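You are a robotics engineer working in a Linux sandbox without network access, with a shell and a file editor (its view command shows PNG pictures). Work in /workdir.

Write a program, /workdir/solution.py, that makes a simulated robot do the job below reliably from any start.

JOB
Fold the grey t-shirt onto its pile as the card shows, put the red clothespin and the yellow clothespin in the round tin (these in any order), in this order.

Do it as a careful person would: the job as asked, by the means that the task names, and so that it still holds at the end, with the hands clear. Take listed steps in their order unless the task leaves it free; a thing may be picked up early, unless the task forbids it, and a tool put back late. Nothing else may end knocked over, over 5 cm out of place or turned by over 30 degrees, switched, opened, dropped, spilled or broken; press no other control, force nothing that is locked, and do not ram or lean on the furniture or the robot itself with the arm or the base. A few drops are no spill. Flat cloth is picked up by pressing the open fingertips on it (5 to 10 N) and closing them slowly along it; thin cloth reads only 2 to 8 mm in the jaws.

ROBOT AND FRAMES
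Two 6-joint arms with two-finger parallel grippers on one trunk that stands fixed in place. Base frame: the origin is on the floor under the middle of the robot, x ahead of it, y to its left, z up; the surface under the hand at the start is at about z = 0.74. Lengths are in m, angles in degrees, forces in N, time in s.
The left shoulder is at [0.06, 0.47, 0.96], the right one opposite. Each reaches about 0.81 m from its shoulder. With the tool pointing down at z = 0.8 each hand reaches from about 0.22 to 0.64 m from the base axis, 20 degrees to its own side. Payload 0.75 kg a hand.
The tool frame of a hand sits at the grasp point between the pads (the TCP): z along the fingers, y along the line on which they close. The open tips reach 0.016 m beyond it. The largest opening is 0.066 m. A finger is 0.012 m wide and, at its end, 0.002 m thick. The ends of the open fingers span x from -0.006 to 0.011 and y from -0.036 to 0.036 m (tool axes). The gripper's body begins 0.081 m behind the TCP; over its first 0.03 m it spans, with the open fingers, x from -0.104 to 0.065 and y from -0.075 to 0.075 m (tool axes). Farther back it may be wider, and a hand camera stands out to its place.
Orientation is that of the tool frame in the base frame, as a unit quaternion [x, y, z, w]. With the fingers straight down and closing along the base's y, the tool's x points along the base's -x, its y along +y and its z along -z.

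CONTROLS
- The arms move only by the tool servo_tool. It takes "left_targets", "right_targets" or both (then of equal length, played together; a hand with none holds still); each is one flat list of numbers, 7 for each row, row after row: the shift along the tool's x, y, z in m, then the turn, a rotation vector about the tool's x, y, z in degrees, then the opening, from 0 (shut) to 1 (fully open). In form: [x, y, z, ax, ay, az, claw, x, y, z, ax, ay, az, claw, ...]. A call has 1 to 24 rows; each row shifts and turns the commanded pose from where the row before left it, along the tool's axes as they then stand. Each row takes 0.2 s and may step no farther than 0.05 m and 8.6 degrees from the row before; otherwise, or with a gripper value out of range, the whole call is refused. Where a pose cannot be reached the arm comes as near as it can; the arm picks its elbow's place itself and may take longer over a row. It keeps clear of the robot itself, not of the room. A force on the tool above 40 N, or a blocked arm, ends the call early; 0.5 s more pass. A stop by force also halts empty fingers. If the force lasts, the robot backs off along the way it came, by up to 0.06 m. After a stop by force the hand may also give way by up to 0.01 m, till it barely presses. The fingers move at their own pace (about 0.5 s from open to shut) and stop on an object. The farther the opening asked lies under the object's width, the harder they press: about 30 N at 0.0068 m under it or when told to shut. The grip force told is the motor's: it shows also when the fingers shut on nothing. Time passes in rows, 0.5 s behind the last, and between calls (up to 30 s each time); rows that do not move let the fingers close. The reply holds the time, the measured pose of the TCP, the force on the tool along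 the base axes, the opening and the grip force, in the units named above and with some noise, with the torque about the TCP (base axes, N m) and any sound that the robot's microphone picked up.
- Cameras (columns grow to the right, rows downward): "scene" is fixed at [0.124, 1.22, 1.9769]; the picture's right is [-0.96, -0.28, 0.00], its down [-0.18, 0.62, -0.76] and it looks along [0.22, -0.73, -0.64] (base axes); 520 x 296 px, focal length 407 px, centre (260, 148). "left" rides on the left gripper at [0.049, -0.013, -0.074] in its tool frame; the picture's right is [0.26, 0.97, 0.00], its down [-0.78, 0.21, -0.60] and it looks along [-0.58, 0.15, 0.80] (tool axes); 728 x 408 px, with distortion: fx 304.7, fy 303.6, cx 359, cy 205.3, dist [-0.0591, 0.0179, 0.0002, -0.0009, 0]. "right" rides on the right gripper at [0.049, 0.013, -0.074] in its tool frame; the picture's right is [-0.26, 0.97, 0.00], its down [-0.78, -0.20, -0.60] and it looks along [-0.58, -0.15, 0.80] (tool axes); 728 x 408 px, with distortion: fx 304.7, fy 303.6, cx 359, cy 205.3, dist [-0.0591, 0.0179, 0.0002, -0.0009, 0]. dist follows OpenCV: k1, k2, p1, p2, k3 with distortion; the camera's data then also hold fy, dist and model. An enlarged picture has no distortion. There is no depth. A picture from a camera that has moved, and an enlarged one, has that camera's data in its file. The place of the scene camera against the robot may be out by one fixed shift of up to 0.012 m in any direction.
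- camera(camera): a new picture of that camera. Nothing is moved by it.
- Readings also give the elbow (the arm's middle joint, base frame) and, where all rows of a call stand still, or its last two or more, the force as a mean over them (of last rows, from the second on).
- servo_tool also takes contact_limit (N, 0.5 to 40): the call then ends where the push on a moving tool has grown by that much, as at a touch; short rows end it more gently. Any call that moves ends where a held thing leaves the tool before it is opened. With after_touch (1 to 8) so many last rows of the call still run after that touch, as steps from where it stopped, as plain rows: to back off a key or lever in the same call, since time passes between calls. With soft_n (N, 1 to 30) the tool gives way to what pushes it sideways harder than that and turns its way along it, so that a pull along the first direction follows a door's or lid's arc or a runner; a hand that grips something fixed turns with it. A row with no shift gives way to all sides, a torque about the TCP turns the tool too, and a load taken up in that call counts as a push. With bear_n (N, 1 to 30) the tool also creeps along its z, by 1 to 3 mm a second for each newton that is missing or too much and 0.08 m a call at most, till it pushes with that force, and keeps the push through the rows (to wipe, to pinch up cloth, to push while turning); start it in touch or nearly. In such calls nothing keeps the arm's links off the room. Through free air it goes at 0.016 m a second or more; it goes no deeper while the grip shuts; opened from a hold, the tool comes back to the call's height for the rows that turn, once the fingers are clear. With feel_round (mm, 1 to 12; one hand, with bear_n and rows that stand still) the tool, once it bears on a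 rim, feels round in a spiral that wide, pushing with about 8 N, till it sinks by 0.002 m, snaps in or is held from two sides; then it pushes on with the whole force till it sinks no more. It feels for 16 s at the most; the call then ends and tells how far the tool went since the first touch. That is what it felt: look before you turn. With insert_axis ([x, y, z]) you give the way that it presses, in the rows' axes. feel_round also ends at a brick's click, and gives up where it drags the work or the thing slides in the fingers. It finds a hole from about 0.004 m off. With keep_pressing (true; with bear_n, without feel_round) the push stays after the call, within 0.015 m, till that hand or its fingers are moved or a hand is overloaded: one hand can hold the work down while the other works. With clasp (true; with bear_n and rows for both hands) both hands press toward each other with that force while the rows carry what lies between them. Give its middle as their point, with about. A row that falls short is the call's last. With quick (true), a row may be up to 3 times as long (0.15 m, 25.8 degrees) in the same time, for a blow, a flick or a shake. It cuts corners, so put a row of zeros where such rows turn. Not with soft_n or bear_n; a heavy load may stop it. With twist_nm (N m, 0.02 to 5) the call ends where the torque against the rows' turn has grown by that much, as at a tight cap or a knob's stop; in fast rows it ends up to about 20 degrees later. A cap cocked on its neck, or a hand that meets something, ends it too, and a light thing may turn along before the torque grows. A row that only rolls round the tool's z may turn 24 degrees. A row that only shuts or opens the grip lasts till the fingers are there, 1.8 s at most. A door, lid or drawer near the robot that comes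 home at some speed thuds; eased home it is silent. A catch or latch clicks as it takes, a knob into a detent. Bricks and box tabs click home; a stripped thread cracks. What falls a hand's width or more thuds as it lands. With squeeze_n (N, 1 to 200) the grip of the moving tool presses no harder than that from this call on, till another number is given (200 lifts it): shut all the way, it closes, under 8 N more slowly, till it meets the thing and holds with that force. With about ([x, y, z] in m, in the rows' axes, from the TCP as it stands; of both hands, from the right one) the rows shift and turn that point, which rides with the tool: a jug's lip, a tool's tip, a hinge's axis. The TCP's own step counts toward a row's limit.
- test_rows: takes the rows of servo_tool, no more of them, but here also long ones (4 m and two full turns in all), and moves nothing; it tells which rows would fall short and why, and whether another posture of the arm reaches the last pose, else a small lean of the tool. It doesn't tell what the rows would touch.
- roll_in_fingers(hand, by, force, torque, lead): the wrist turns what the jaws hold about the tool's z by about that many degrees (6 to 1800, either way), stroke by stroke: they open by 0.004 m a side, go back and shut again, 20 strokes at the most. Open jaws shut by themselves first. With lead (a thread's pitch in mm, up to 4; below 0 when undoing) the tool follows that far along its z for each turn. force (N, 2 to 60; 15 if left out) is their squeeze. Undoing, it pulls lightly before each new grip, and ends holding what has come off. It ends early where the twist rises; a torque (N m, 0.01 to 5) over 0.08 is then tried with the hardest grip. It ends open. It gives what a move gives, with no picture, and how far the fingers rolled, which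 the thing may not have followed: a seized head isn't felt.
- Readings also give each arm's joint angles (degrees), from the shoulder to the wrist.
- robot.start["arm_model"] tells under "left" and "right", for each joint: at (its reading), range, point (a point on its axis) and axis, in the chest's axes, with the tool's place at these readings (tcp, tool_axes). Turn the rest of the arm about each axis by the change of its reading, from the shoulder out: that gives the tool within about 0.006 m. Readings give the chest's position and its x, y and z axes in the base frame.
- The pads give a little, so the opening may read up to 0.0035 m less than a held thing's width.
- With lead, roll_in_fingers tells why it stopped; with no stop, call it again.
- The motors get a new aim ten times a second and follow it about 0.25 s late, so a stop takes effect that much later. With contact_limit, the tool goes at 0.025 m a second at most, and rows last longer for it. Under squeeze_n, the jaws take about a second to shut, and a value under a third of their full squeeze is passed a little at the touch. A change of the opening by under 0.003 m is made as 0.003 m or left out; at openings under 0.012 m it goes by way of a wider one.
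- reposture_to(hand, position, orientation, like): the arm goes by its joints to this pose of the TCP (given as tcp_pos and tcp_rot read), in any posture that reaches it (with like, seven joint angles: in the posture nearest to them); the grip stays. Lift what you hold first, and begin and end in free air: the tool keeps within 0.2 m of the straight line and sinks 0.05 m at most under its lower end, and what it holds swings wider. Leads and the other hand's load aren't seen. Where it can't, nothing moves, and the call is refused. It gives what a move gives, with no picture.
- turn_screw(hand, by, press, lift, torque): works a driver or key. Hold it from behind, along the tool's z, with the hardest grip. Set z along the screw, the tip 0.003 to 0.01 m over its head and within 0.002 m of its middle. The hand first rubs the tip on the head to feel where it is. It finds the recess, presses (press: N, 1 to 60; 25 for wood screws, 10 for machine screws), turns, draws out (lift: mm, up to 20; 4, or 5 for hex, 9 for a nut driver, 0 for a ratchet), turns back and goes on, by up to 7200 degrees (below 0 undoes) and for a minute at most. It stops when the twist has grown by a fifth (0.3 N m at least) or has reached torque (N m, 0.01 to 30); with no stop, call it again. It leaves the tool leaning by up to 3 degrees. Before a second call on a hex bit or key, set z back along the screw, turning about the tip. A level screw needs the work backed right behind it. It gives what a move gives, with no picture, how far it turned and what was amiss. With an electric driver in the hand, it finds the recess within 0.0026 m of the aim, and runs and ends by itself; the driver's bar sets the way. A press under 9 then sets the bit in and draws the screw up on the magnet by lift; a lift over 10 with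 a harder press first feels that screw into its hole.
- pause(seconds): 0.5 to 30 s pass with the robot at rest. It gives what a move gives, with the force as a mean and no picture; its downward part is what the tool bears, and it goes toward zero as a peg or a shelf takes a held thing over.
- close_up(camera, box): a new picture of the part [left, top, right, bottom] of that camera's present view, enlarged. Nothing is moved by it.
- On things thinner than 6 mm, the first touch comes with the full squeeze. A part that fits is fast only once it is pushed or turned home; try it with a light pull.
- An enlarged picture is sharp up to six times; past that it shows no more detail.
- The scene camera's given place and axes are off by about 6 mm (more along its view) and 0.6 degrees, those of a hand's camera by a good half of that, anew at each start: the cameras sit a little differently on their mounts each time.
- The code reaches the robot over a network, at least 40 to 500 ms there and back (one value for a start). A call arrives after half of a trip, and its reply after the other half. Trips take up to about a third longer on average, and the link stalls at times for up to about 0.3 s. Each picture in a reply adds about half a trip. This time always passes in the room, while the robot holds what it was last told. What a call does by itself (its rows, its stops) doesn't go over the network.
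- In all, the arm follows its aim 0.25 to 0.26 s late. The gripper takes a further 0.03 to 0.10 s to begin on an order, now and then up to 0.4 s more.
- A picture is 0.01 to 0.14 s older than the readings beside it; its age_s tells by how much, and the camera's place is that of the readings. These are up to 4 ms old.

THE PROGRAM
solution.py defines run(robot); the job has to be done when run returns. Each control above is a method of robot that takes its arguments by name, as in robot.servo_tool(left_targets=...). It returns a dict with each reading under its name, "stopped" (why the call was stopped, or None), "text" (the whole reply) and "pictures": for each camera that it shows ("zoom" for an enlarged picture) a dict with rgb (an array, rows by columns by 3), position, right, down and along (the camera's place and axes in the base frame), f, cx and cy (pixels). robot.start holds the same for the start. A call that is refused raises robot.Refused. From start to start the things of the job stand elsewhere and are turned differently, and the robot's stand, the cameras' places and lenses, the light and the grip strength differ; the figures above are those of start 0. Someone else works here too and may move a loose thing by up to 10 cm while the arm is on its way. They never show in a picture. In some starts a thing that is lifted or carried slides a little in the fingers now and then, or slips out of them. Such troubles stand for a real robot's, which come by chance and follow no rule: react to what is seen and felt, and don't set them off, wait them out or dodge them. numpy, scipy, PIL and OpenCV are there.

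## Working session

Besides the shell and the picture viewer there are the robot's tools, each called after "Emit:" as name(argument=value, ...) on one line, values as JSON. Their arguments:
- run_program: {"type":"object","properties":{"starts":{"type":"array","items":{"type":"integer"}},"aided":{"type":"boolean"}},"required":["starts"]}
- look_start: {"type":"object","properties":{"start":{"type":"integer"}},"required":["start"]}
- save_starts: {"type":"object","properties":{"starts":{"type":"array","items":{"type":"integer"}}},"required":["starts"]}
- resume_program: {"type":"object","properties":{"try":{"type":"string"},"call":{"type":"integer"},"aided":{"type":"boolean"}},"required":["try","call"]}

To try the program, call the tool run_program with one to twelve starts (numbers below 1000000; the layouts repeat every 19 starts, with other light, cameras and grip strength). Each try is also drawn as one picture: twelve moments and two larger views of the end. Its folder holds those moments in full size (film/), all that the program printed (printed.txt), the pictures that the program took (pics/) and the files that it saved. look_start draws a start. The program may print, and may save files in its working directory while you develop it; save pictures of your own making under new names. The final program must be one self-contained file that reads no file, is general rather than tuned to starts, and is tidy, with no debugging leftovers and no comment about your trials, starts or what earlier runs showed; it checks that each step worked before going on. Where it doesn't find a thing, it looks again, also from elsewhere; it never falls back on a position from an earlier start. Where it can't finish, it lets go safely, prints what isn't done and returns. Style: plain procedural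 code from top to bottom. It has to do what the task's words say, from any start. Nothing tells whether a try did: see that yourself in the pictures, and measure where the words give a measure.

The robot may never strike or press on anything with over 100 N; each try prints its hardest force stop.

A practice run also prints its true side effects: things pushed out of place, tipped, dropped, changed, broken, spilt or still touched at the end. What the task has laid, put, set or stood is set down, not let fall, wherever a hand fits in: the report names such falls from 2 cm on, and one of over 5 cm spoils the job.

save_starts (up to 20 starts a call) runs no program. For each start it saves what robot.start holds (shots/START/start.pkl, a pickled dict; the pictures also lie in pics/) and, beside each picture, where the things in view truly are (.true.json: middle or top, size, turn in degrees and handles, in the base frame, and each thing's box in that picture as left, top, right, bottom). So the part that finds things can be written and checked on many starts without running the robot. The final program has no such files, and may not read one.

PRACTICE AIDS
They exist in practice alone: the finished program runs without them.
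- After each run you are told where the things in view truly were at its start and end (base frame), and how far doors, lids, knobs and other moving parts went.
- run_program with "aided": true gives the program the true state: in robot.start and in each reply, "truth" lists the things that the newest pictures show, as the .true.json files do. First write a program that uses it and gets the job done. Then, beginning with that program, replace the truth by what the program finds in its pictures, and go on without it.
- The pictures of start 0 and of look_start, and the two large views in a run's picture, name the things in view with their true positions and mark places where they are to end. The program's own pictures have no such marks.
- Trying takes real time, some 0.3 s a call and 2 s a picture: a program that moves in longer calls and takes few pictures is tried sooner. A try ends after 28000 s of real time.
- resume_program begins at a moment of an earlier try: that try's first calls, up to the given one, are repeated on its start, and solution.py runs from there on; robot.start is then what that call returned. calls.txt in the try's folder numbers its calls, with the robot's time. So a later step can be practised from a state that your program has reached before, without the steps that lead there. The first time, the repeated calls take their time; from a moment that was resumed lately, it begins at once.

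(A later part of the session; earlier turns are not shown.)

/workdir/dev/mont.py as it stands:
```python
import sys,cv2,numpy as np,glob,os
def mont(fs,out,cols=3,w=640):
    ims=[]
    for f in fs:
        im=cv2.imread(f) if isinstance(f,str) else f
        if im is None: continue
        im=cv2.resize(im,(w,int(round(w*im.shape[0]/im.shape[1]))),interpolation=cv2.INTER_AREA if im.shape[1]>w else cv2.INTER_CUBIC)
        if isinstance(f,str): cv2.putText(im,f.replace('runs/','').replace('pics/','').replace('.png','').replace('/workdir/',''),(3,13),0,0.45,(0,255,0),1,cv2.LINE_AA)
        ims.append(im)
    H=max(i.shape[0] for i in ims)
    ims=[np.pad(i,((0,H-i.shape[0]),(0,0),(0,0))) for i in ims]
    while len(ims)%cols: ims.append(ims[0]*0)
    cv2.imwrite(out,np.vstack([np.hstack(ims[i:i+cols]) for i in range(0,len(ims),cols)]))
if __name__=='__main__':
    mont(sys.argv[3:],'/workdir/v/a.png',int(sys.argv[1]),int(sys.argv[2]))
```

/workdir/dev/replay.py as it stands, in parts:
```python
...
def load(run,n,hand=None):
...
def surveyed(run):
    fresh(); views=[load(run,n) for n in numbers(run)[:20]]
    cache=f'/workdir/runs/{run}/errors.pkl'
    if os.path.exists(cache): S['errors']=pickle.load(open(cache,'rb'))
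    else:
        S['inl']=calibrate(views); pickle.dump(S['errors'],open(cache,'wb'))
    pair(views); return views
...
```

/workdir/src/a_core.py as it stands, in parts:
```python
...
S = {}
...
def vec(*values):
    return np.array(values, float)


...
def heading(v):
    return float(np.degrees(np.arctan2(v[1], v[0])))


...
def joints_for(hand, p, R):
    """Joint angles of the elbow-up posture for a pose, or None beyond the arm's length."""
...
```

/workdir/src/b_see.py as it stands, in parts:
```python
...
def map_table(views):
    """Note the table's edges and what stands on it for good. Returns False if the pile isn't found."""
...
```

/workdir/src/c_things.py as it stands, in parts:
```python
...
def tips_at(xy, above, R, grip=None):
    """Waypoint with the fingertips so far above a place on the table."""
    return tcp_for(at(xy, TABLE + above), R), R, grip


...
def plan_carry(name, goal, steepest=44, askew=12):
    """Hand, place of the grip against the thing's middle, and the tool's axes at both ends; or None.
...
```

View /workdir/v/a.png

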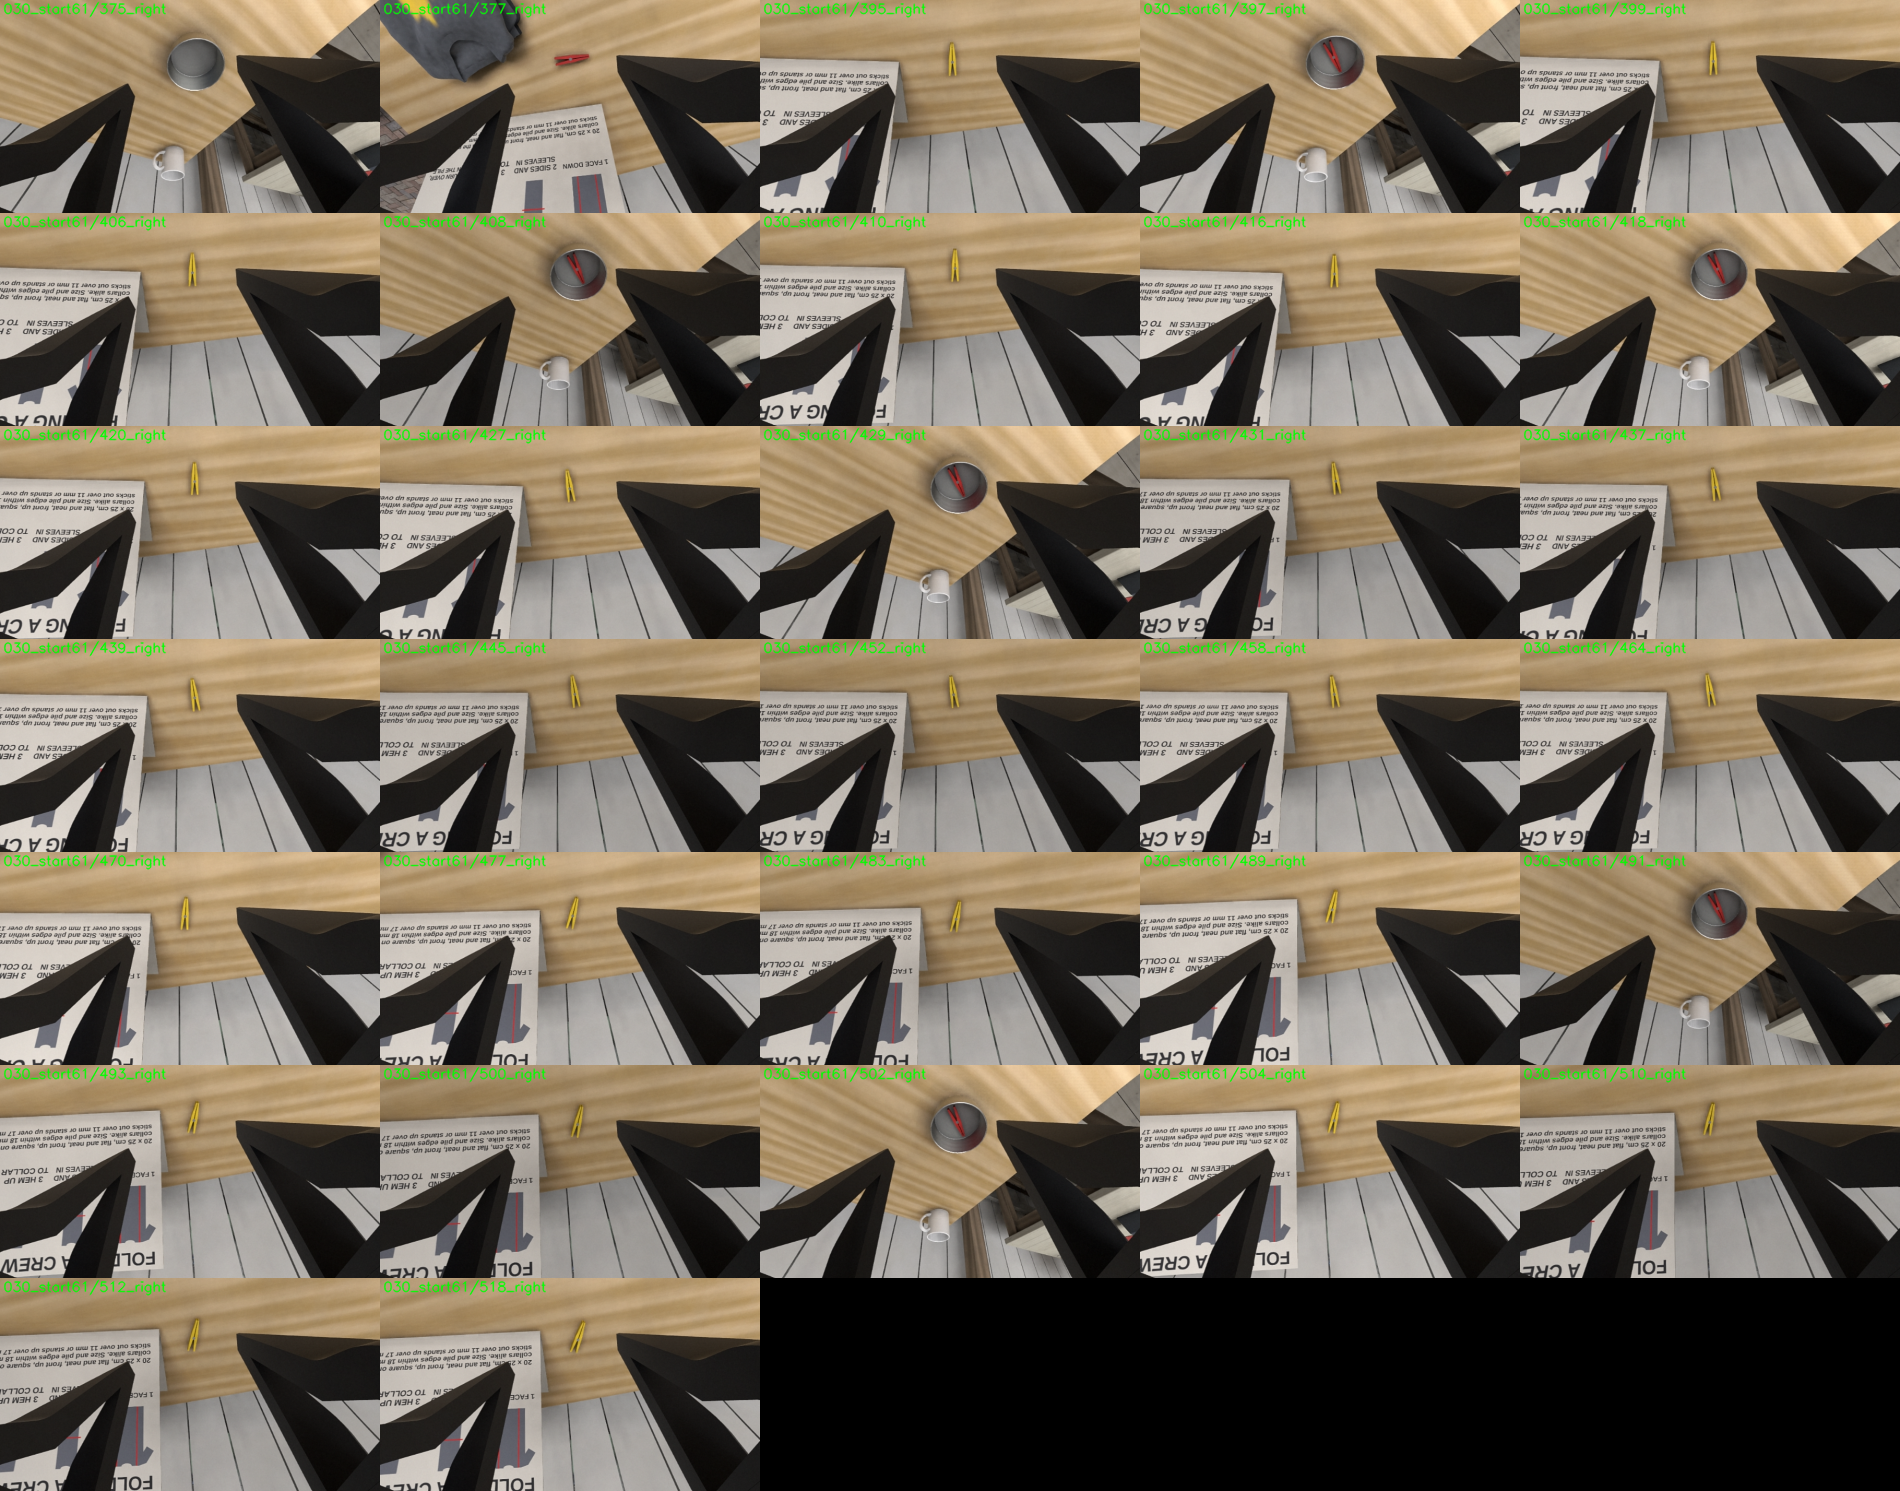

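```bash
cd /workdir; cat src/a_core.py; for k in 41 50 57 59 61 62 65 66 68 71 73 75; do echo $k $(stat -c %y runs/030_start$k/solution.py | cut -c12-19) $(stat -c %y runs/030_start$k/film.png | cut -c12-19) $(wc -l < runs/030_start$k/calls.txt); done; cat dev/t29.py dev/wrap.py dev/var1.py dev/dbg.py dev/build.sh
```

```text
"""Fold the grey t-shirt onto its pile, then put the red and the yellow clothespin in the tin.

The hands' cameras first look all round, which also calibrates the arms. The tin and the clothespins
are put aside, the shirt is spread face down, folded as the card shows, turned over onto the pile and
smoothed. Then the tin goes back to its place and the clothespins go in.
"""
import itertools
import re

import cv2
import numpy as np
from scipy.spatial import cKDTree
from scipy.spatial.transform import Rotation

HANDS = ("left", "right")
SIDE = {"left": 1, "right": -1}
SHOULDER = {"left": np.array([0.06, 0.47, 0.96]), "right": np.array([0.06, -0.47, 0.96])}
TABLE = 0.74
UP = np.array([0.0, 0.0, 1.0])

# What is known during one run: the robot, its last reply, the aims of the hands, the map.
S = {}


# ---------------------------------------------------------------- small geometry

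def vec(*values):
    return np.array(values, float)


def at(xy, z):
    return vec(xy[0], xy[1], z)


def length(v):
    return float(np.linalg.norm(v))


def unit(v):
    return np.asarray(v, float) / max(length(v), 1e-9)


def heading(v):
    return float(np.degrees(np.arctan2(v[1], v[0])))


def toward(degrees):
    return vec(np.cos(np.radians(degrees)), np.sin(np.radians(degrees)))


def across(v):
    return vec(-v[1], v[0])


def wrap(degrees, period=360):
    return (degrees + period / 2) % period - period / 2


def spin(axis, degrees):
    """Rotation about the x, y or z axis (0, 1, 2)."""
    c, s = np.cos(np.radians(degrees)), np.sin(np.radians(degrees))
    j, k = (axis + 1) % 3, (axis + 2) % 3
    R = np.eye(3)
    R[j, j], R[j, k], R[k, j], R[k, k] = c, -s, s, c
    return R


def tipped(R, degrees, azimuth):
    """R with a downward tool leaned so that its fingers point more toward the azimuth."""
    return spin(2, azimuth) @ spin(1, -degrees) @ spin(2, -azimuth) @ R


def tool(closing, lean=0.0, azimuth=0.0):
    """Tool pointing down, closing along the given heading, then leaned toward the azimuth."""
    return tipped(spin(2, closing - 90) @ np.diag([-1.0, 1.0, -1.0]), lean, azimuth)


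def turn_between(R1, R2):
    return Rotation.from_matrix(R1.T @ R2).as_rotvec(degrees=True)


# ---------------------------------------------------------------- the arms

UPPER_ARM, FOREARM, HAND = vec(0.06, 0.0, 0.3), 0.3, 0.2
FLANGE = np.array([[0.0, 0.0, 1.0], [0.0, 1.0, 0.0], [-1.0, 0.0, 0.0]])
MIRROR = vec(-1, 1, 1, -1, 1, -1)
LOWEST_JOINTS = vec(-150, -85, 25, -110, 8, -170)
HIGHEST_JOINTS = vec(150, 68.5, 165, 110, 123, 170)


def chain(hand, q):
    """Elbow, wrist, TCP and tool axes for waist, shoulder, elbow, roll, pitch and roll angles."""
    R = spin(2, q[0])
    elbow = SHOULDER[hand] + R @ spin(1, q[1]) @ UPPER_ARM
    R = R @ spin(1, q[1] + q[2] - 90)
    wrist = elbow + FOREARM * R[:, 0]
    R = R @ spin(0, q[3]) @ spin(1, q[4])
    return elbow, wrist, wrist + HAND * R[:, 0], R @ spin(0, q[5]) @ FLANGE


def pose_of(hand, q):
    return chain(hand, q)[2:]


def joints_for(hand, p, R):
    """Joint angles of the elbow-up posture for a pose, or None beyond the arm's length."""
    w = p - HAND * R[:, 2] - SHOULDER[hand]
    d, a, b = length(w), length(UPPER_ARM), FOREARM
    if not 0.02 < d < a + b - 1e-4:
        return None
    crank = np.arctan2(UPPER_ARM[0], UPPER_ARM[2])
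    shoulder = np.arctan2(length(w[:2]), w[2]) - np.arccos((a * a + d * d - b * b) / (2 * a * d)) - crank
    elbow = np.pi - np.arccos((a * a + b * b - d * d) / (2 * a * b)) + crank
    M = (spin(2, heading(w)) @ spin(1, np.degrees(shoulder + elbow) - 90)).T @ R @ FLANGE.T
    return np.degrees([np.arctan2(w[1], w[0]), shoulder, elbow, np.arctan2(M[1, 0], -M[2, 0]),
                       np.arccos(np.clip(M[0, 0], -1, 1)), np.arctan2(M[0, 1], M[0, 2])])


def read_joints(hand, reply):
    q = np.delete(reply[hand + "_joint angles"], 2)
    return q * MIRROR if hand == "left" else q


def reaches(hand, p, R):
    q = joints_for(hand, p, R)
    if q is None:
        return False
    q = q - S["errors"][hand][:6]
    return bool(np.all(q >= LOWEST_JOINTS) and np.all(q <= HIGHEST_JOINTS))


def clears_stand(p, R):
    """Whether the gripper's body, its long side too, stays off the robot's own stand."""
    (x, _, z), side = p - 0.11 * R[:, 2], p + R @ vec(-0.104, 0, -0.095)
    return p[0] > 0.21 and x > 0.255 - 0.65 * (z - 0.87) and side[0] > 0.21 - 1.5 * max(side[2] - 0.82, 0)


def other(hand):
    return HANDS[hand == "left"]


def bearing(hand, p):
    return heading(np.asarray(p[:2]) - SHOULDER[hand][:2])


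def within_reach(hand, p, R):
    """The pose itself, or else with the least outward lean, or else drawn in toward the shoulder."""
    inward = unit(SHOULDER[hand] + 0.1 * UP - p)
    for short in np.arange(0, 0.3, 0.004):
        for lean in range(0, 100, 1 if short == 0 else 3):
            pose = p + short * inward, tipped(R, lean, bearing(hand, p))
            if pose[0][2] + (0.07 if pose[1][2, 2] > -0.62 else 1) < TABLE + 0.14:
                break
            if reaches(hand, *pose):
                return pose
    return None


def where(hand):
    """The true pose of the TCP: the readings, corrected by the calibration."""
    reply = S["reply"]
    read = np.array(reply[hand + "_tcp_pos"]), Rotation.from_quat(reply[hand + "_tcp_rot"]).as_matrix()
    q = read_joints(hand, reply)
    (p0, R0), (p1, R1) = pose_of(hand, q), pose_of(hand, q + S["errors"][hand][:6])
    return read[0] + p1 - p0, R1 @ R0.T @ read[1]


def fingertips(p, R):
    return p + R @ vec(0.0025, 0, 0.016)


def tcp_for(tips, R):
    return tips - R @ vec(0.0025, 0, 0.016)


def call(name, **arguments):
    reply = getattr(S["robot"], name)(**arguments)
    if "left_tcp_pos" in reply:
        S["reply"] = reply
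    return reply


def take_stock(hand):
    """Go on from where the hand is measured to be."""
    reply = S["reply"]
    S["sent"][hand] = np.array(reply[hand + "_tcp_pos"]), Rotation.from_quat(reply[hand + "_tcp_rot"]).as_matrix()
    S["aim"][hand] = (*where(hand), S["aim"][hand][2])


def turning(hand, start, end, count):
    """The tool's axes between two poses: a small turn is made directly, a large one as the joints go."""
    q0, q1 = joints_for(hand, *start[:2]), joints_for(hand, *end[:2])
    turn, shares = turn_between(start[1], end[1]), np.linspace(0, 1, count + 1)
    if q0 is None or q1 is None or (length(turn) < 45 and np.abs(q1 - q0).max() < 150):
        return start[1] @ Rotation.from_rotvec(np.outer(shares, turn), degrees=True).as_matrix()
    return [pose_of(hand, q0 + f * (q1 - q0))[1] for f in shares]


def plan_leg(hand, start, end, count):
    """Poses along a straight line."""
    poses = []
    for f, R in zip(np.arange(1, count + 1) / count, turning(hand, start, end, count)[1:]):
        pose = within_reach(hand, start[0] + f * (end[0] - start[0]), R) or (poses[-1] if poses else start)[:2]
        poses.append((*pose, start[2] + f * (end[2] - start[2])))
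    return poses


def as_sent(hand, pose):
    q = joints_for(hand, *pose[:2])
    return pose[:2] if q is None else pose_of(hand, q - S["errors"][hand][:6])


def move(*way, tries=3):
    """Move through waypoints {hand: (position, axes, opening)}; None keeps a value.

    A waypoint may also give "rows" (at least so many) or "step" (m per row at most).
    Returns False if the robot ended the move early. High over the table, where the joints' friction
    can pass for a push and the arm may be stretched, the move is taken up again after such a stop.
    """
    hands = [h for h in HANDS if any(h in w for w in way)]
    if not hands:
        return True
    aim, sent = dict(S["aim"]), dict(S["sent"])
    rows = []
    for n, w in enumerate(way):
        ends, count = {}, w.get("rows", 1)
        for h in hands:
            p, R, grip = [old if new is None else new for old, new in zip(aim[h], w.get(h, (None,) * 3))]
            ends[h] = (*(within_reach(h, p, R) or aim[h][:2]), grip)
            axes = turning(h, aim[h], ends[h], 6)
            count = max(count, length(ends[h][0] - aim[h][0]) / w.get("step", 0.046),
                        6 * max(length(turn_between(a, b)) for a, b in zip(axes, axes[1:])) / 8.2)
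        for poses in zip(*[plan_leg(h, aim[h], ends[h], int(np.ceil(count - 1e-6))) for h in hands]):
            goal = {h: as_sent(h, pose) for h, pose in zip(hands, poses)}
            shift = {h: goal[h][0] - sent[h][0] for h in hands}
            turn = {h: turn_between(sent[h][1], goal[h][1]) for h in hands}
            parts = int(max(max(length(shift[h]) / 0.0495, length(turn[h]) / 8.55) for h in hands)) + 1
            for _ in range(parts):
                row = {"waypoint": n}
                for h, pose in zip(hands, poses):
                    p, R = sent[h]
                    sent[h] = p + shift[h] / parts, R @ Rotation.from_rotvec(turn[h] / parts, degrees=True).as_matrix()
                    row[h] = [*(R.T @ shift[h] / parts), *(turn[h] / parts), np.clip(pose[2], 0, 1)], sent[h], pose
                rows.append(row)
        aim.update(ends)
    for batch in np.array_split(rows, -(-len(rows) // 24)):
        targets = {h + "_targets": [float(v) for row in batch for v in row[h][0]] for h in hands}
        reply = call("servo_tool", **targets)
        for h in hands:
            _, S["sent"][h], S["aim"][h] = batch[-1][h]
        if reply["stopped"] or "out of reach" in reply["text"]:
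            for h in hands:
                take_stock(h)
            halt = re.search(r"row (\d+).*(force|stretched|at its end)", reply["stopped"] or reply["text"])
            if halt and tries > 1 and all(S["aim"][h][0][2] > TABLE + 0.2 for h in hands):
                return move(*way[batch[min(int(halt[1]), len(batch)) - 1]["waypoint"]:], tries=tries - 1)
            return False
    return True


def lag(hand):
    """How far the hand has come to rest short of its aim."""
    return S["aim"][hand][0] - where(hand)[0]


def posture(hand, q, grip=1.0):
    """Waypoint for joint angles that are given for the left arm."""
    return (*pose_of(hand, vec(*q) * (1 if hand == "left" else MIRROR)), grip)


# ---------------------------------------------------------------- cameras

# The open fingers in a picture of the left hand's camera; the right one sees them mirrored.
FINGERS = ([(0, 85), (290, 80), (292, 140), (157, 408), (0, 408)],
           [(425, 175), (450, 130), (660, 226), (728, 236), (728, 408), (460, 408)])
# Likely size of each error: six joint offsets (degrees), the camera's turn (degrees) and shift (m).
ERROR_SIZE = vec(1.5, 1.0, 1.0, 3, 3, 3, 0.3, 0.3, 0.3, 0.0025, 0.0025, 0.0025)


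def photograph(hand):
    picture = call("camera", camera=hand)["pictures"][hand]
    clear = np.zeros(picture["rgb"].shape[:2], np.uint8)
    clear[3:-3, 3:-3] = 1
    cv2.fillPoly(clear, [np.array(finger) for finger in FINGERS], 0)
    return {"hand": hand, "picture": picture, "joints": read_joints(hand, S["reply"]),
            "clear": clear if hand == "left" else clear[:, ::-1].copy(), "other": where(other(hand))}


def camera_pose(view, errors):
    """True place and axes (as columns: right, down, along) of the camera that took a view."""
    picture, hand, q = view["picture"], view["hand"], view["joints"]
    (p0, R0), (p1, R1) = pose_of(hand, q), pose_of(hand, q + errors[:6])
    axes = R1 @ R0.T @ np.array([picture["right"], picture["down"], picture["along"]]).T
    axes = axes @ spin(0, errors[6]) @ spin(1, errors[7]) @ spin(2, errors[8])
    return p1 + R1 @ R0.T @ (np.array(picture["position"]) - p0) + axes @ errors[9:12], axes


def pixels_of(view, points):
    """Where points of the base frame show in a view, and the camera's place."""
    picture = view["picture"]
    place, axes = camera_pose(view, S["errors"][view["hand"]])
    d = (points - place) @ axes
    x, y = np.moveaxis(d[..., :2] / np.maximum(d[..., 2:], 1e-3), -1, 0)
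    r2 = np.minimum(x * x + y * y, 3.0)
    k1, k2, p1, p2, k3 = picture["dist"]
    gain = 1 + r2 * (k1 + r2 * (k2 + r2 * k3))
    u = picture["cx"] + picture["f"] * (x * gain + 2 * p1 * x * y + p2 * (r2 + 2 * x * x))
    v = picture["cy"] + picture["fy"] * (y * gain + 2 * p2 * x * y + p1 * (r2 + 2 * y * y))
    return np.where((r2 < 3.0)[..., None], np.stack([u, v], -1) - 0.5, -1e4).astype(np.float32), place


def features(view):
    """Rays (in the camera's axes) and descriptors of the distinctive spots of a view."""
    picture = view["picture"]
    grey = cv2.cvtColor(picture["rgb"], cv2.COLOR_RGB2GRAY)
    spots, marks = cv2.SIFT_create(1200, contrastThreshold=0.015).detectAndCompute(grey, view["clear"])
    if len(spots) < 3:
        return np.zeros((3, 3)), np.zeros((3, 128), np.float32)
    K = np.array([[picture["f"], 0, picture["cx"]], [0, picture["fy"], picture["cy"]], [0, 0, 1]])
    flat = cv2.undistortPoints(np.array([[s.pt] for s in spots]) + 0.25, K, vec(*picture["dist"]))[:, 0]
    rays = np.c_[flat, np.ones(len(flat))]
    return rays / np.linalg.norm(rays, axis=1)[:, None], np.sqrt(marks / marks.sum(1, keepdims=True))


def calibrate(views):
    """Find the joint and camera errors for which the rays to the same spots meet. Returns how many do."""
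    found = [features(view) for view in views]
    pairs = []
    for i, j in itertools.combinations(range(len(views)), 2):
        alike = found[i][1] @ found[j][1].T
        best = alike.argmax(1)
        second, first = np.sqrt(np.maximum(2 - 2 * np.sort(alike, 1)[:, -2:], 0)).T
        for n in np.flatnonzero((first < 0.75 * second) & (alike.argmax(0)[best] == np.arange(len(best)))):
            pairs.append([i, j, *found[i][0][n], *found[j][0][best[n]]])
    if len(pairs) < 50:
        return 0
    pairs = np.array(pairs)
    i, j = pairs[:, :2].astype(int).T

    def misses(x):
        errors = dict(zip(HANDS, x.reshape(2, -1) * ERROR_SIZE))
        places, axes = map(np.array, zip(*[camera_pose(view, errors[view["hand"]]) for view in views]))
        a, b = np.einsum("nij,nj->ni", axes[i], pairs[:, 2:5]), np.einsum("nij,nj->ni", axes[j], pairs[:, 5:8])
        base = places[j] - places[i]
        spread = (np.cross(a, base) ** 2).sum(1) + (np.cross(b, base) ** 2).sum(1)
        return views[0]["picture"]["f"] * (np.cross(a, b) * base).sum(1) / np.sqrt(spread + 1e-12)

    x = np.zeros(2 * len(ERROR_SIZE))
    for scale in (25, 20, 15, 12, 8, 6, 4, 3, 2, 1.5, 1, 1, 0.8, 0.8, 0.8):
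        miss = misses(x)
        slope = np.array([misses(x + 1e-4 * e) - miss for e in np.eye(len(x))]).T / 1e-4
        weight = 1 / (scale * (1 + (miss / scale) ** 2)) ** 2
        x -= np.linalg.solve(slope.T @ (slope * weight[:, None]) + np.eye(len(x)), slope.T @ (weight * miss) + x)
    S["errors"] = dict(zip(HANDS, x.reshape(2, -1) * ERROR_SIZE))
    for hand in HANDS:
        q = joints_for(hand, *S["sent"][hand])
        S["aim"][hand] = (*pose_of(hand, q + S["errors"][hand][:6]), S["aim"][hand][2])
    return int(np.sum(np.abs(misses(x)) < 1.5))


def begin(robot):
    S.clear()
    S.update(robot=robot, reply=robot.start, sent={}, axes={}, misses=[], closing={h: 90.0 for h in HANDS},
             aim={h: (None, None, 1.0) for h in HANDS}, errors={h: np.zeros(len(ERROR_SIZE)) for h in HANDS})
    for hand in HANDS:
        take_stock(hand)
41 11:06:26 00:00:00 322
50 11:06:57 00:00:00 315
57 11:07:00 00:00:00 307
59 11:06:27 00:00:00 316
61 11:06:58 00:00:00 473
62 11:06:29 00:00:00 341
65 11:06:58 00:00:00 389
66 11:06:27 00:00:00 345
68 11:06:54 00:00:00 328
71 11:06:26 00:00:00 298
73 11:06:59 00:00:00 273
75 11:06:28 00:00:00 263
def do_job():
    missing = survey()
    if missing:
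        print("not found:", missing); return
    clear_work_area()
    bring("tin", S["tin home"])
    onto = 0.004
    for pin in PINS:
        if put_in_tin(pin, onto):
            del S["things"][pin]
            onto += 0.011
        else:
            print("The", pin, "clothespin is not in the tin.")
    if not bring("tin", S["tin home"], near_enough=0.035):
        print("The tin is not back in its place.")
    print("misses", [m[0].round(3) for m in S["misses"]])
logged("carry"); logged("look_for", lambda r: (r, {k: (v[0].round(3), round(v[1])) for k, v in S["things"].items()}))
# ---- development wrappers
LIMIT = 4500
_call2 = call
def call(name, **a):
    if time.time() - T0 > LIMIT and not S.get("over"):
        S["over"] = 1; raise RuntimeError("time")
    return _call2(name, **a)
def tr(tag=""):
    t = [t for t in S.get("truth") or [] if t["name"] == "grey t-shirt"]
    if t: note(tag, {k: v for k, v in t[0].items() if k not in ("name", "box")})
def snap(tag, centre=(0.45, 0.0, 0.85), r=0.42):
    c = S["robot"].start["pictures"].get("scene") or S.get("scene")
    if c is None: c = call("camera", camera="scene")["pictures"]["scene"]
    S["scene"] = c
    d = (vec(*centre) - c["position"]) @ np.array([c["right"], c["down"], c["along"]]).T
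    u, v, s = c["cx"] + c["f"] * d[0] / d[2], c["cy"] + c["f"] * d[1] / d[2], c["f"] * r / d[2]
    H, W = c["rgb"].shape[:2]
    box = [int(max(u - s, 0)), int(max(v - 0.75 * s, 0)), int(min(u + s, W)), int(min(v + 0.75 * s, H))]
    try:
        im = call("close_up", camera="scene", box=box)["pictures"]["zoom"]["rgb"]
        cv2.imwrite(f"{len(LOG):03d}_{tag}.jpg", im[..., ::-1])
    except S["robot"].Refused as e: note("snap refused", e)
def state(): return {k: v for k, v in S.items() if k not in ("robot", "reply", "scene")}
_find_shirt = find_shirt
def find_shirt(views, *a, **k):
    if "things" in S: keep("see", (views, state())); tr("see")
    if S.get("snaps") == 2 and len(views) == 2: snap("flat", (0.42, 0.02, 0.75), 0.26)
    return _find_shirt(views, *a, **k)
def logged(name, show=lambda r: r, after=None):
    f = globals()[name]
    def g(*a, **k):
        note(">", name)
        r = f(*a, **k)
        note("<", name, show(r))
        if after: after()
        return r
    globals()[name] = g
_fit = fit_pattern
def fit_pattern(*a):
    f = _fit(*a)
    note("fit", round(heading(f["up"])), f["hem"], "gap", round(f["gap"], 4), "area", round(area(a[0]["mask"]), 3), "print", round(area(a[0]["print"]), 4))
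    return f
_try = try_pinch
def try_pinch(grips, *a):
    t = time.time(); _try(grips, *a)
    note("pinch", a, "real", round(time.time() - t), [(h, g[0], round(S["closing"].get(h, 0)), "lean", round(np.degrees(np.arccos(min(1, -where(h)[1][2, 2])))), "op", opening(h), S["reply"][h + "_grasp_force"], "tips", fingertips(*where(h))) for h, g in grips.items()])
_move = move
def move(*way, **k):
    ok = _move(*way, **k)
    if k: return ok
    held = [h for h in HANDS if holds(h) and h in S["closing"] and S.get("snaps")]
    if held and any(h in w for w in way for h in held) and max(height(h) for h in held) > 0.15:
        p = np.mean([fingertips(*where(h)) for h in held], axis=0)
        snap("hang", (p[0], p[1], (p[2] + TABLE) / 2), 0.42 if len(held) > 1 else 0.28)
    return ok
_let_go = let_go
def let_go(*hands):
    if hands and S.get("snaps") == 2 and holds(*hands):
        p = np.mean([fingertips(*where(h)) for h in hands], axis=0); snap("release", p + (0.04, 0, 0), 0.3)
        note("release at", [fingertips(*where(h)) for h in hands], [opening(h) for h in hands])
    _let_go(*hands)
def setsnaps(n): return lambda: S.update(snaps=n)
for n in ("take_from_heap", "take_corner", "take_tail", "open_out", "near_fold", "fold_far_side", "fold_hem", "bring", "put_in_tin", "is_in_tin", "fold_shirt"): logged(n)
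logged("box_of", lambda b: "L %.3f W %.3f F %.2f" % (b["length"], b["width"], b["full"]))
_pile_views = pile_views
def pile_views():
    S["snaps"] = 0
    views = _pile_views()
    keep("zoom", ([{k: v for k, v in view.items() if k != "clear"} for view in views], state())); tr("pile")
    return views
_see_on_pile = see_on_pile
def see_on_pile():
    look = _see_on_pile()
    note("faults", "level %.3f" % look["level"], look["front"], [(k if isinstance(k, str) else " ".join(map(str, k)), round(float(v[0]), 2)) for k, v in sorted(faults(look).items(), key=lambda kv: -kv[1][0])[:4]])
    return look
_stroke = stroke
def stroke(*a):
    note("stroke", vec(*a[0], *a[1], *a[2][0], *a[2][1])); return _stroke(*a)
_smooth = smooth_on_pile
def smooth_on_pile(look):
    r = _smooth(look); snap("pile", at(S["pile"]["middle"], 0.78), 0.2); return r
logged("measure_bare_pile", lambda r: (S["misplaced"], S["pile"]["middle"]), after=lambda: S.update(snaps=2))
logged("take_off_pile", after=lambda: S.update(taken=1))
_worst = worst_fault
def worst_fault(look):
    r = _worst(look); note("worst", r)
    return 2.0 if startno() in REDO and not S.get("taken") else r
_open_out = open_out
def open_out(shirt):
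    if S.get("taken") and startno() in REDO:
        snap("pile", at(S["pile"]["middle"], 0.78), 0.3); raise RuntimeError("enough")
    return _open_out(shirt)
logged("put_on_pile")
logged("far_corner", lambda r: (r[0], r[1]["gap"]))
logged("clear_work_area", lambda r: S["things"], after=setsnaps(1))
_near = turn_over
def turn_over(*a):
    S["snaps"] = 2; note("> turn_over, face up", S["face up"]); r = _near(*a); note("< turn_over", r); return r
_lay = lay
def lay(*a):
    r = _lay(*a); note("lay", a, r, "apart %.3f" % hands_apart(), [(opening(h), S["reply"][h + "_force"]) for h in HANDS]); return r
_run = run
def run(robot):
    try:
        _run(robot)
    except Exception:
        import traceback
        note(traceback.format_exc()); print("EXC")
    finally:
        dump()
REDO = ()
# ---- development only
import os, pickle, time, json
_call = call
LOG = []
T0 = time.time()
def call(name, **arguments):
    t = time.time()
    reply = _call(name, **arguments)
    LOG.append((name, arguments, {k: v for k, v in reply.items() if k != "pictures"}, time.time() - t))
    if reply.get("truth"): S["truth"] = reply["truth"]
    if reply.get("stopped") or "out of reach" in reply.get("text", ""):
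        note("STOP", name, reply.get("stopped"), reply["text"][:160].replace("\n", " "), reply["text"][-200:].replace("\n", " "))
    return reply
def note(*a):
    with np.printoptions(precision=4, suppress=True, linewidth=200), open("notes.txt", "a") as f:
        print(f"#{len(LOG)} t={S['reply']['t']:.0f} real={time.time()-T0:.0f}", *a, file=f)
def keep(name, obj):
    pickle.dump(obj, open(f"{len(LOG):03d}_{name}.pkl", "wb"))
def startno():
    import re
    return int(re.search(r"start(\d+)", os.getcwd()).group(1))
def thing(name, truth=None):
    for t in truth or S["truth"]:
        if t["name"] == name: return t
def dump():
    pickle.dump(LOG, open("log.pkl", "wb"))
#!/bin/bash
# build.sh parts... -> solution.py
cd /workdir; : > solution.py; for f in "$@"; do cat $f >> solution.py; printf '\n\n' >> solution.py; done; python3 -m py_compile solution.py
```

```bash
cd /workdir && timeout 200 python dev/measure.py 030; cp v/a.png v/m030.png; python dev/mont.py 4 460 $(for k in 41 50 57 59 61 62 65 66 68 71 73 75; do ls runs/030_start$k/pics/*zoom.png | tail -2 | head -1; done)
```

```text
030_start41 looks 13 past pile L,R,far,near mm [-15   2  12   2] size 202.0 258.0 level 30 bump 12 worst [('short', 0.7), ('bump', 0.63)]
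030_start50 looks 9 past pile L,R,far,near mm [-7 -6 10  8] size 202.0 262.0 level 28 bump 10 worst [('aside', 0.67), ('print', 0.64)]
030_start57 looks 13 past pile L,R,far,near mm [-5 -6  2 22] size 204.0 268.0 level 26 bump 10 worst [('long', 0.9), ('print', 0.74)]
030_start59 looks 11 past pile L,R,far,near mm [-15  -4  12  12] size 196.0 268.0 level 26 bump 10 worst [('long', 0.8), ('long', 0.6)]
030_start61 looks 10 past pile L,R,far,near mm [ -1 -14  12   4] size 200.0 260.0 level 32 bump 10 worst [('short', 0.7), ('print', 0.69)]
030_start62 looks 10 past pile L,R,far,near mm [-1 -4 14  8] size 210.0 266.0 level 24 bump 10 worst [('bump', 0.53), ('print', 0.51)]
030_start65 looks 15 past pile L,R,far,near mm [ 1 -8 16 14] size 208.0 274.0 level 26 bump 12 worst [('print', 0.89), ('bump', 0.63)]
030_start66 looks 9 past pile L,R,far,near mm [ -3 -12   4  18] size 200.0 266.0 level 26 bump 8 worst [('long', 0.8), ('long', 0.8)]
030_start68 looks 9 past pile L,R,far,near mm [ 1 -6  8  4] size 210.0 256.0 level 28 bump 8 worst [('short', 0.6), ('print', 0.51)]
030_start71 looks 12 past pile L,R,far,near mm [  3 -12  12   8] size 206.0 264.0 level 24 bump 12 worst [('long', 1.0), ('bump', 0.63)]
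030_start73 looks 10 past pile L,R,far,near mm [-1 -8 18 -6] size 206.0 256.0 level 28 bump 6 worst [('along', 0.67), ('print', 0.6)]
030_start75 looks 10 past pile L,R,far,near mm [-5 -2 22 18] size 208.0 284.0 level 26 bump 8 worst [('long', 0.9), ('long', 0.9)]
```

View /workdir/v/a.png

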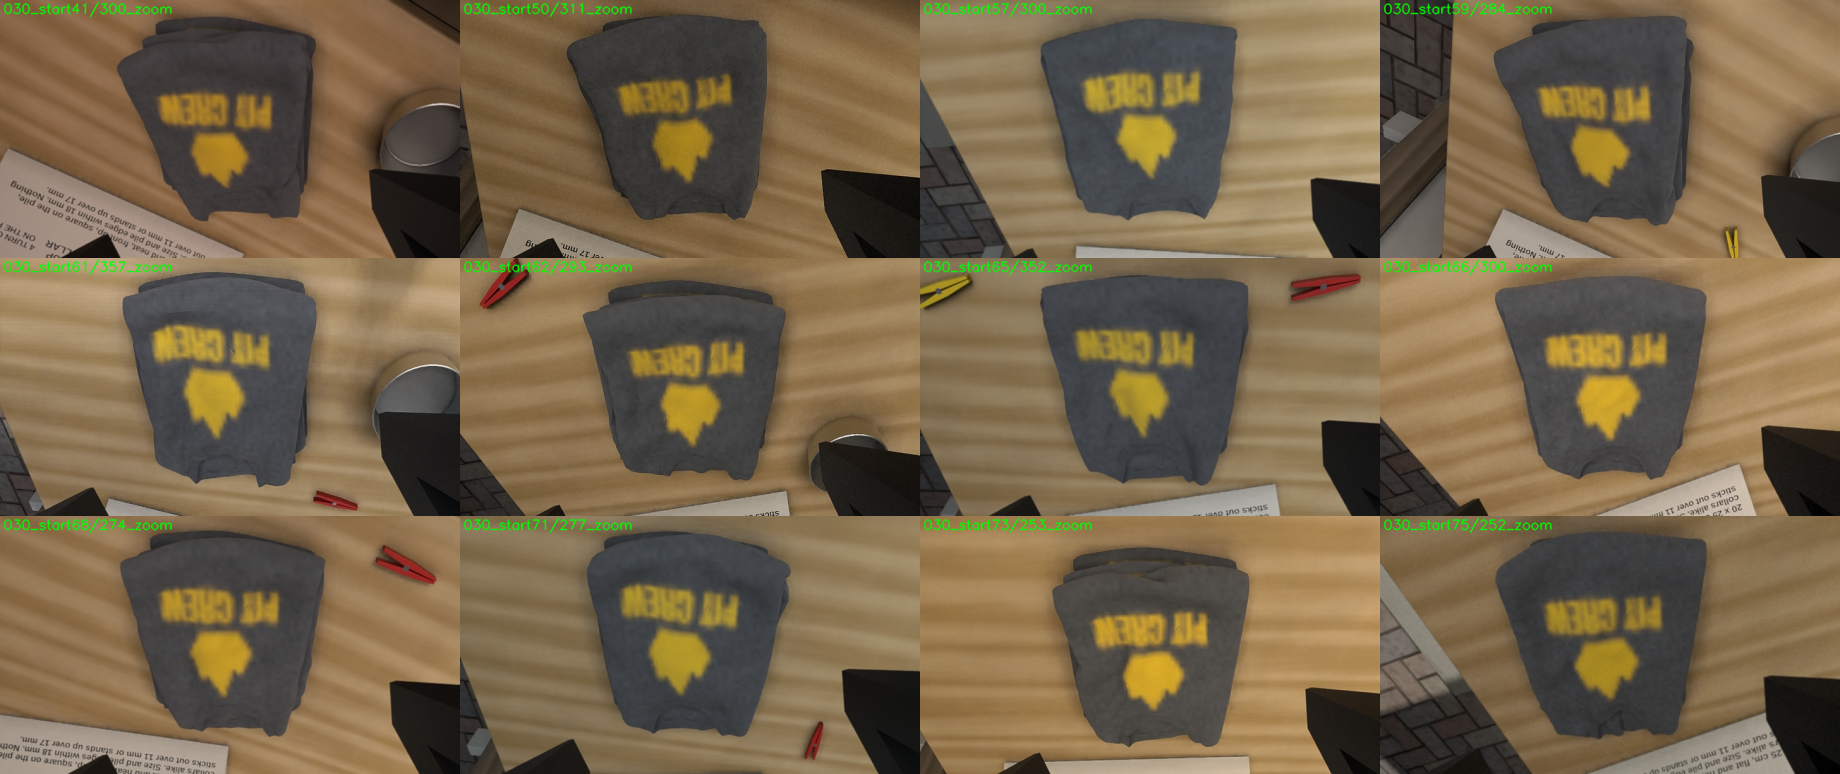

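View /workdir/v/m030.png

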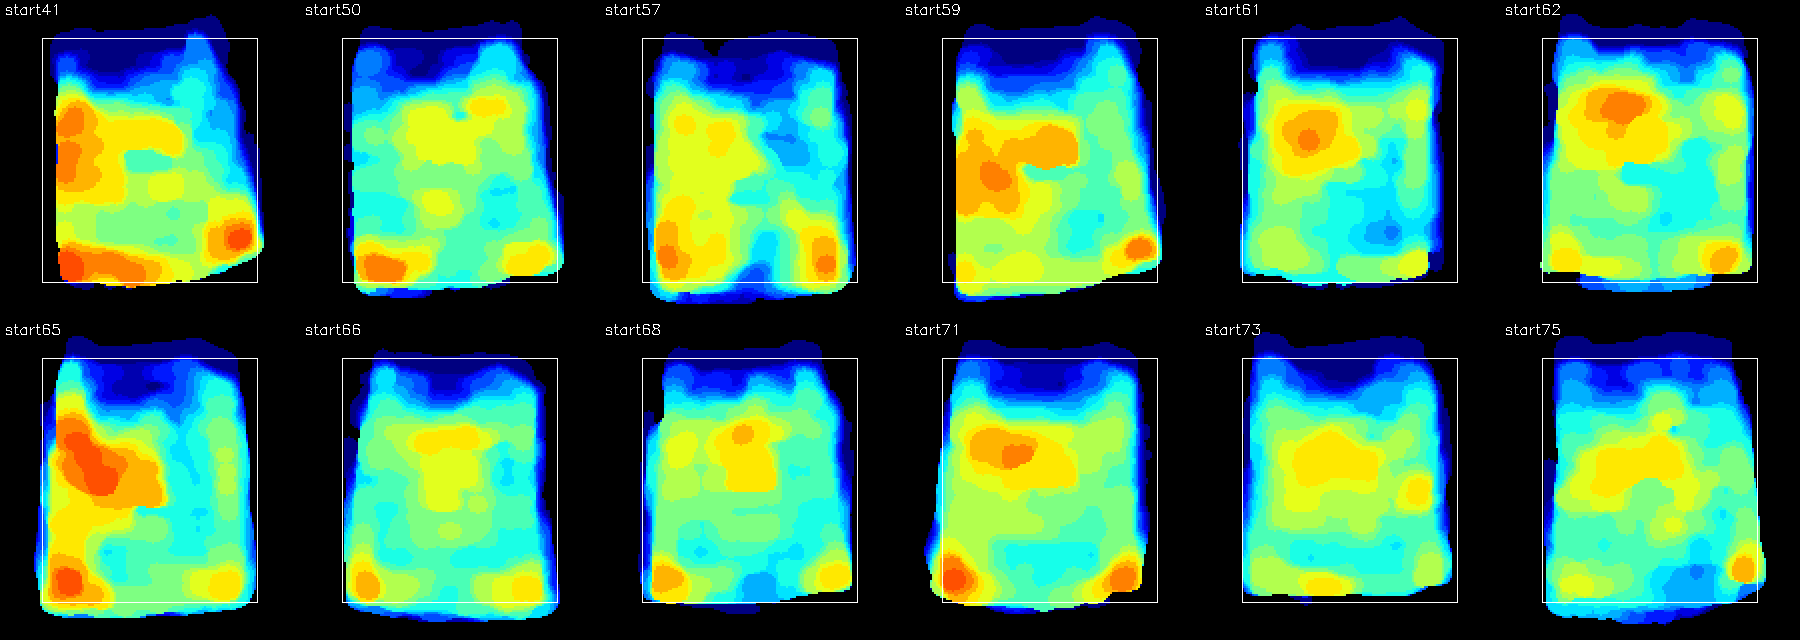

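```bash
cd /workdir && cat > /tmp/e.py <<'E'
import pickle,glob,numpy as np
np.set_printoptions(precision=2,suppress=True,linewidth=200)
exec(open('/workdir/dev/replay.py').read())
for f in sorted(glob.glob('/workdir/runs/030_*/errors.pkl')):
    e=pickle.load(open(f,'rb')); print(f[14:26], e['right'][:6])
run='030_start61'
views=surveyed(run); map_table(views); S['misses']=[]
S['things']={'tin':(vec(0.52,0.01),0),'yellow':(vec(0.722,-0.398),-6)}
for i in range(6):
    p=plan_carry('yellow',vec(0.52,0.01),steepest=28)
    if p is None: print('none'); break
    R=p[2]; t=tips_at(S['things']['yellow'][0],0.003,R)
    print(p[0],'lean',np.degrees(np.arccos(-R[2,2])).round(1),'closing',round(heading(R[:2,1])),'ytilt',R[2,1].round(2),'x',R[:,0],joints_for('right',*t[:2]), joints_for('right',*t[:2])-S['errors']['right'][:6])
    S['misses'].append((S['things']['yellow'][0],R))
E
python /tmp/e.py; cat src/d_cloth.py | head -90
```

```text
030_start41/ [ 0.4   0.24 -0.02 -0.26 -1.29  0.35]
030_start50/ [-0.53  0.03  0.29  0.02  1.83  0.87]
030_start57/ [ 0.8   0.78 -0.62 -2.45 -0.03  1.08]
030_start59/ [ 0.58 -0.04  0.48 -2.15 -0.59 -0.89]
030_start61/ [-1.55  0.67 -1.01  2.94  3.98 -0.52]
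030_start62/ [-0.61 -0.49  0.57  1.67 -1.33 -2.35]
030_start65/ [-0.92 -0.28 -0.58  1.02  1.6  -0.39]
030_start66/ [-0.55  0.07 -0.26  2.51 -1.17  2.35]
030_start68/ [-1.23  0.01 -0.22  3.11 -0.91  2.27]
030_start71/ [ 0.22  0.45 -0.95 -0.64  3.6   1.25]
030_start73/ [-0.83 -0.03 -0.34  1.87  0.62  0.29]
030_start75/ [-0.01 -0.07 -0.91  1.46 -2.04 -3.02]
right lean 20.0 closing -96 ytilt -0.0 x [ 0.93 -0.1   0.34] [   7.77   67.86   36.11   -5.59   56.69 -163.96] [   9.32   67.19   37.11   -8.53   52.71 -163.44]
right lean 20.0 closing -96 ytilt -0.0 x [ 0.93 -0.1   0.34] [   7.77   67.86   36.11   -5.59   56.69 -163.96] [   9.32   67.19   37.11   -8.53   52.71 -163.44]
right lean 24.0 closing 84 ytilt -0.0 x [-0.91  0.1  -0.41] [ 7.99 64.81 43.05 -7.48 49.01 17.74] [  9.54  64.15  44.06 -10.43  45.03  18.26]
right lean 24.0 closing 84 ytilt -0.0 x [-0.91  0.1  -0.41] [ 7.99 64.81 43.05 -7.48 49.01 17.74] [  9.54  64.15  44.06 -10.43  45.03  18.26]
none
# ---------------------------------------------------------------- handling cloth

JOINT_STIFFNESS = vec(150, 150, 150, 50, 50, 50)


def pinch_axes(hand, xy, closing, slack):
    """Tool axes for a pinch: the closing line level and near a heading, the tool as upright as can be."""
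    choices = []
    outward = xy + 0.008 * toward(bearing(hand, xy))
    for off, flip in itertools.product(sorted(range(-90, 91, 10), key=abs), (0, 180)):
        if choices and abs(off) > slack:
            break
        turn = closing + off + flip
        for lean in sorted(range(-27, 40, 3), key=abs):
            R = tool(turn, lean, turn - 90)
            p = tips_at(outward, 0.0, R)[0]
            if reaches(hand, p, R) and clears_stand(tips_at(xy, -0.01, R)[0], R):
                choices.append((abs(lean) + 30 * abs(off) / max(slack, 1) + 0.12 * abs(joints_for(hand, p, R)[5]), R))
                break
    return min(choices, key=lambda choice: choice[0])[1] if choices else None


def pressing(hand, p, R, force):
    """The change of aim that makes the soft arm press its fingertips straight down."""
    q, step = joints_for(hand, p, R), 0.01
    slope = np.array([fingertips(*pose_of(hand, q + e)) - fingertips(p, R) for e in step * np.eye(6)])
    slope /= np.radians(step)
    give = slope.T @ (slope[:, 2] / JOINT_STIFFNESS)
    return -give / give[2] * np.clip(force * give[2], 0.001 * force, 0.004 * force)


def holds(*hands):
    return all(0.0012 < opening(h) < 0.02 for h in hands)


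def try_pinch(grips, width, force, floor):
    axes = {h: pinch_axes(h, *grip) for h, grip in grips.items()}
    if any(R is None for R in axes.values()):
        return

    def level(above):
        return {h: tips_at(grips[h][0], floor + above, axes[h], width) for h in grips}

    way = [level(0.11)] if max(height(h) for h in grips) > floor + 0.07 else []
    if not move(*way, level(0.04), level(0.022)):
        return
    press = {}
    for h in grips:
        p = level(0.0)[h][0]
        press[h] = p + np.clip(lag(h), -0.012, 0.012) + pressing(h, p, axes[h], force)
        S["closing"][h], S["axes"][h] = heading(axes[h][:2, 1]), axes[h]
    lift = dict({h: (level(0.03)[h][0], None, 0.0) for h in grips}, rows=2)
    if not move(dict({h: (press[h] + 0.002 * UP, None, None) for h in grips}, rows=3), {"rows": 1},
                dict({h: (press[h], None, 0.1) for h in grips}, rows=5), {h: (None, None, 0.0) for h in grips}, lift):
        move({h: (None, None, 0.0) for h in grips}, lift)


def pinch(grips, width=0.6, floor=0.0, thickness=0.0):
    """Press open fingertips on the cloth at {hand: (place, closing heading, slack)}, shut slowly, lift a little."""
    for more, force in ((0.0, 6.0), (0.15, 8.0)):
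        try_pinch(grips, min(width + more, 1.0), force, floor)
        grips = {h: grip for h, grip in grips.items() if not holds(h) or opening(h) < thickness}
        if not grips:
            return True
    return False


def held_at(hand, xy, above, lean=0.0, azimuth=0.0, turn=0.0):
    return tips_at(xy, above, tool(S["closing"][hand] + turn, lean, azimuth))


def mirror_turn(hand, axis):
    """How far a pinch turns when its cloth is folded over a line with this heading."""
    return 2 * wrap(axis - S["closing"][hand] + 90, 180)


def tips_of(hand):
    return fingertips(*where(hand))[:2]


def let_go(*hands):
    """Open the fingers and take them up out of the cloth."""
    out = {h: S["aim"][h][0] - 0.035 * S["aim"][h][1][:, 2] for h in hands}
    move(dict({h: (S["aim"][h][0] + 0.002 * UP, None, 0.4) for h in hands}, rows=2),
         dict({h: (out[h], None, None) for h in hands}, rows=2), {h: (out[h] + 0.09 * UP, None, None) for h in hands})


def put_down():
    """Lay whatever the hands still hold onto the middle of the table, and let go."""
    hands = [h for h in HANDS if holds(h)]
```

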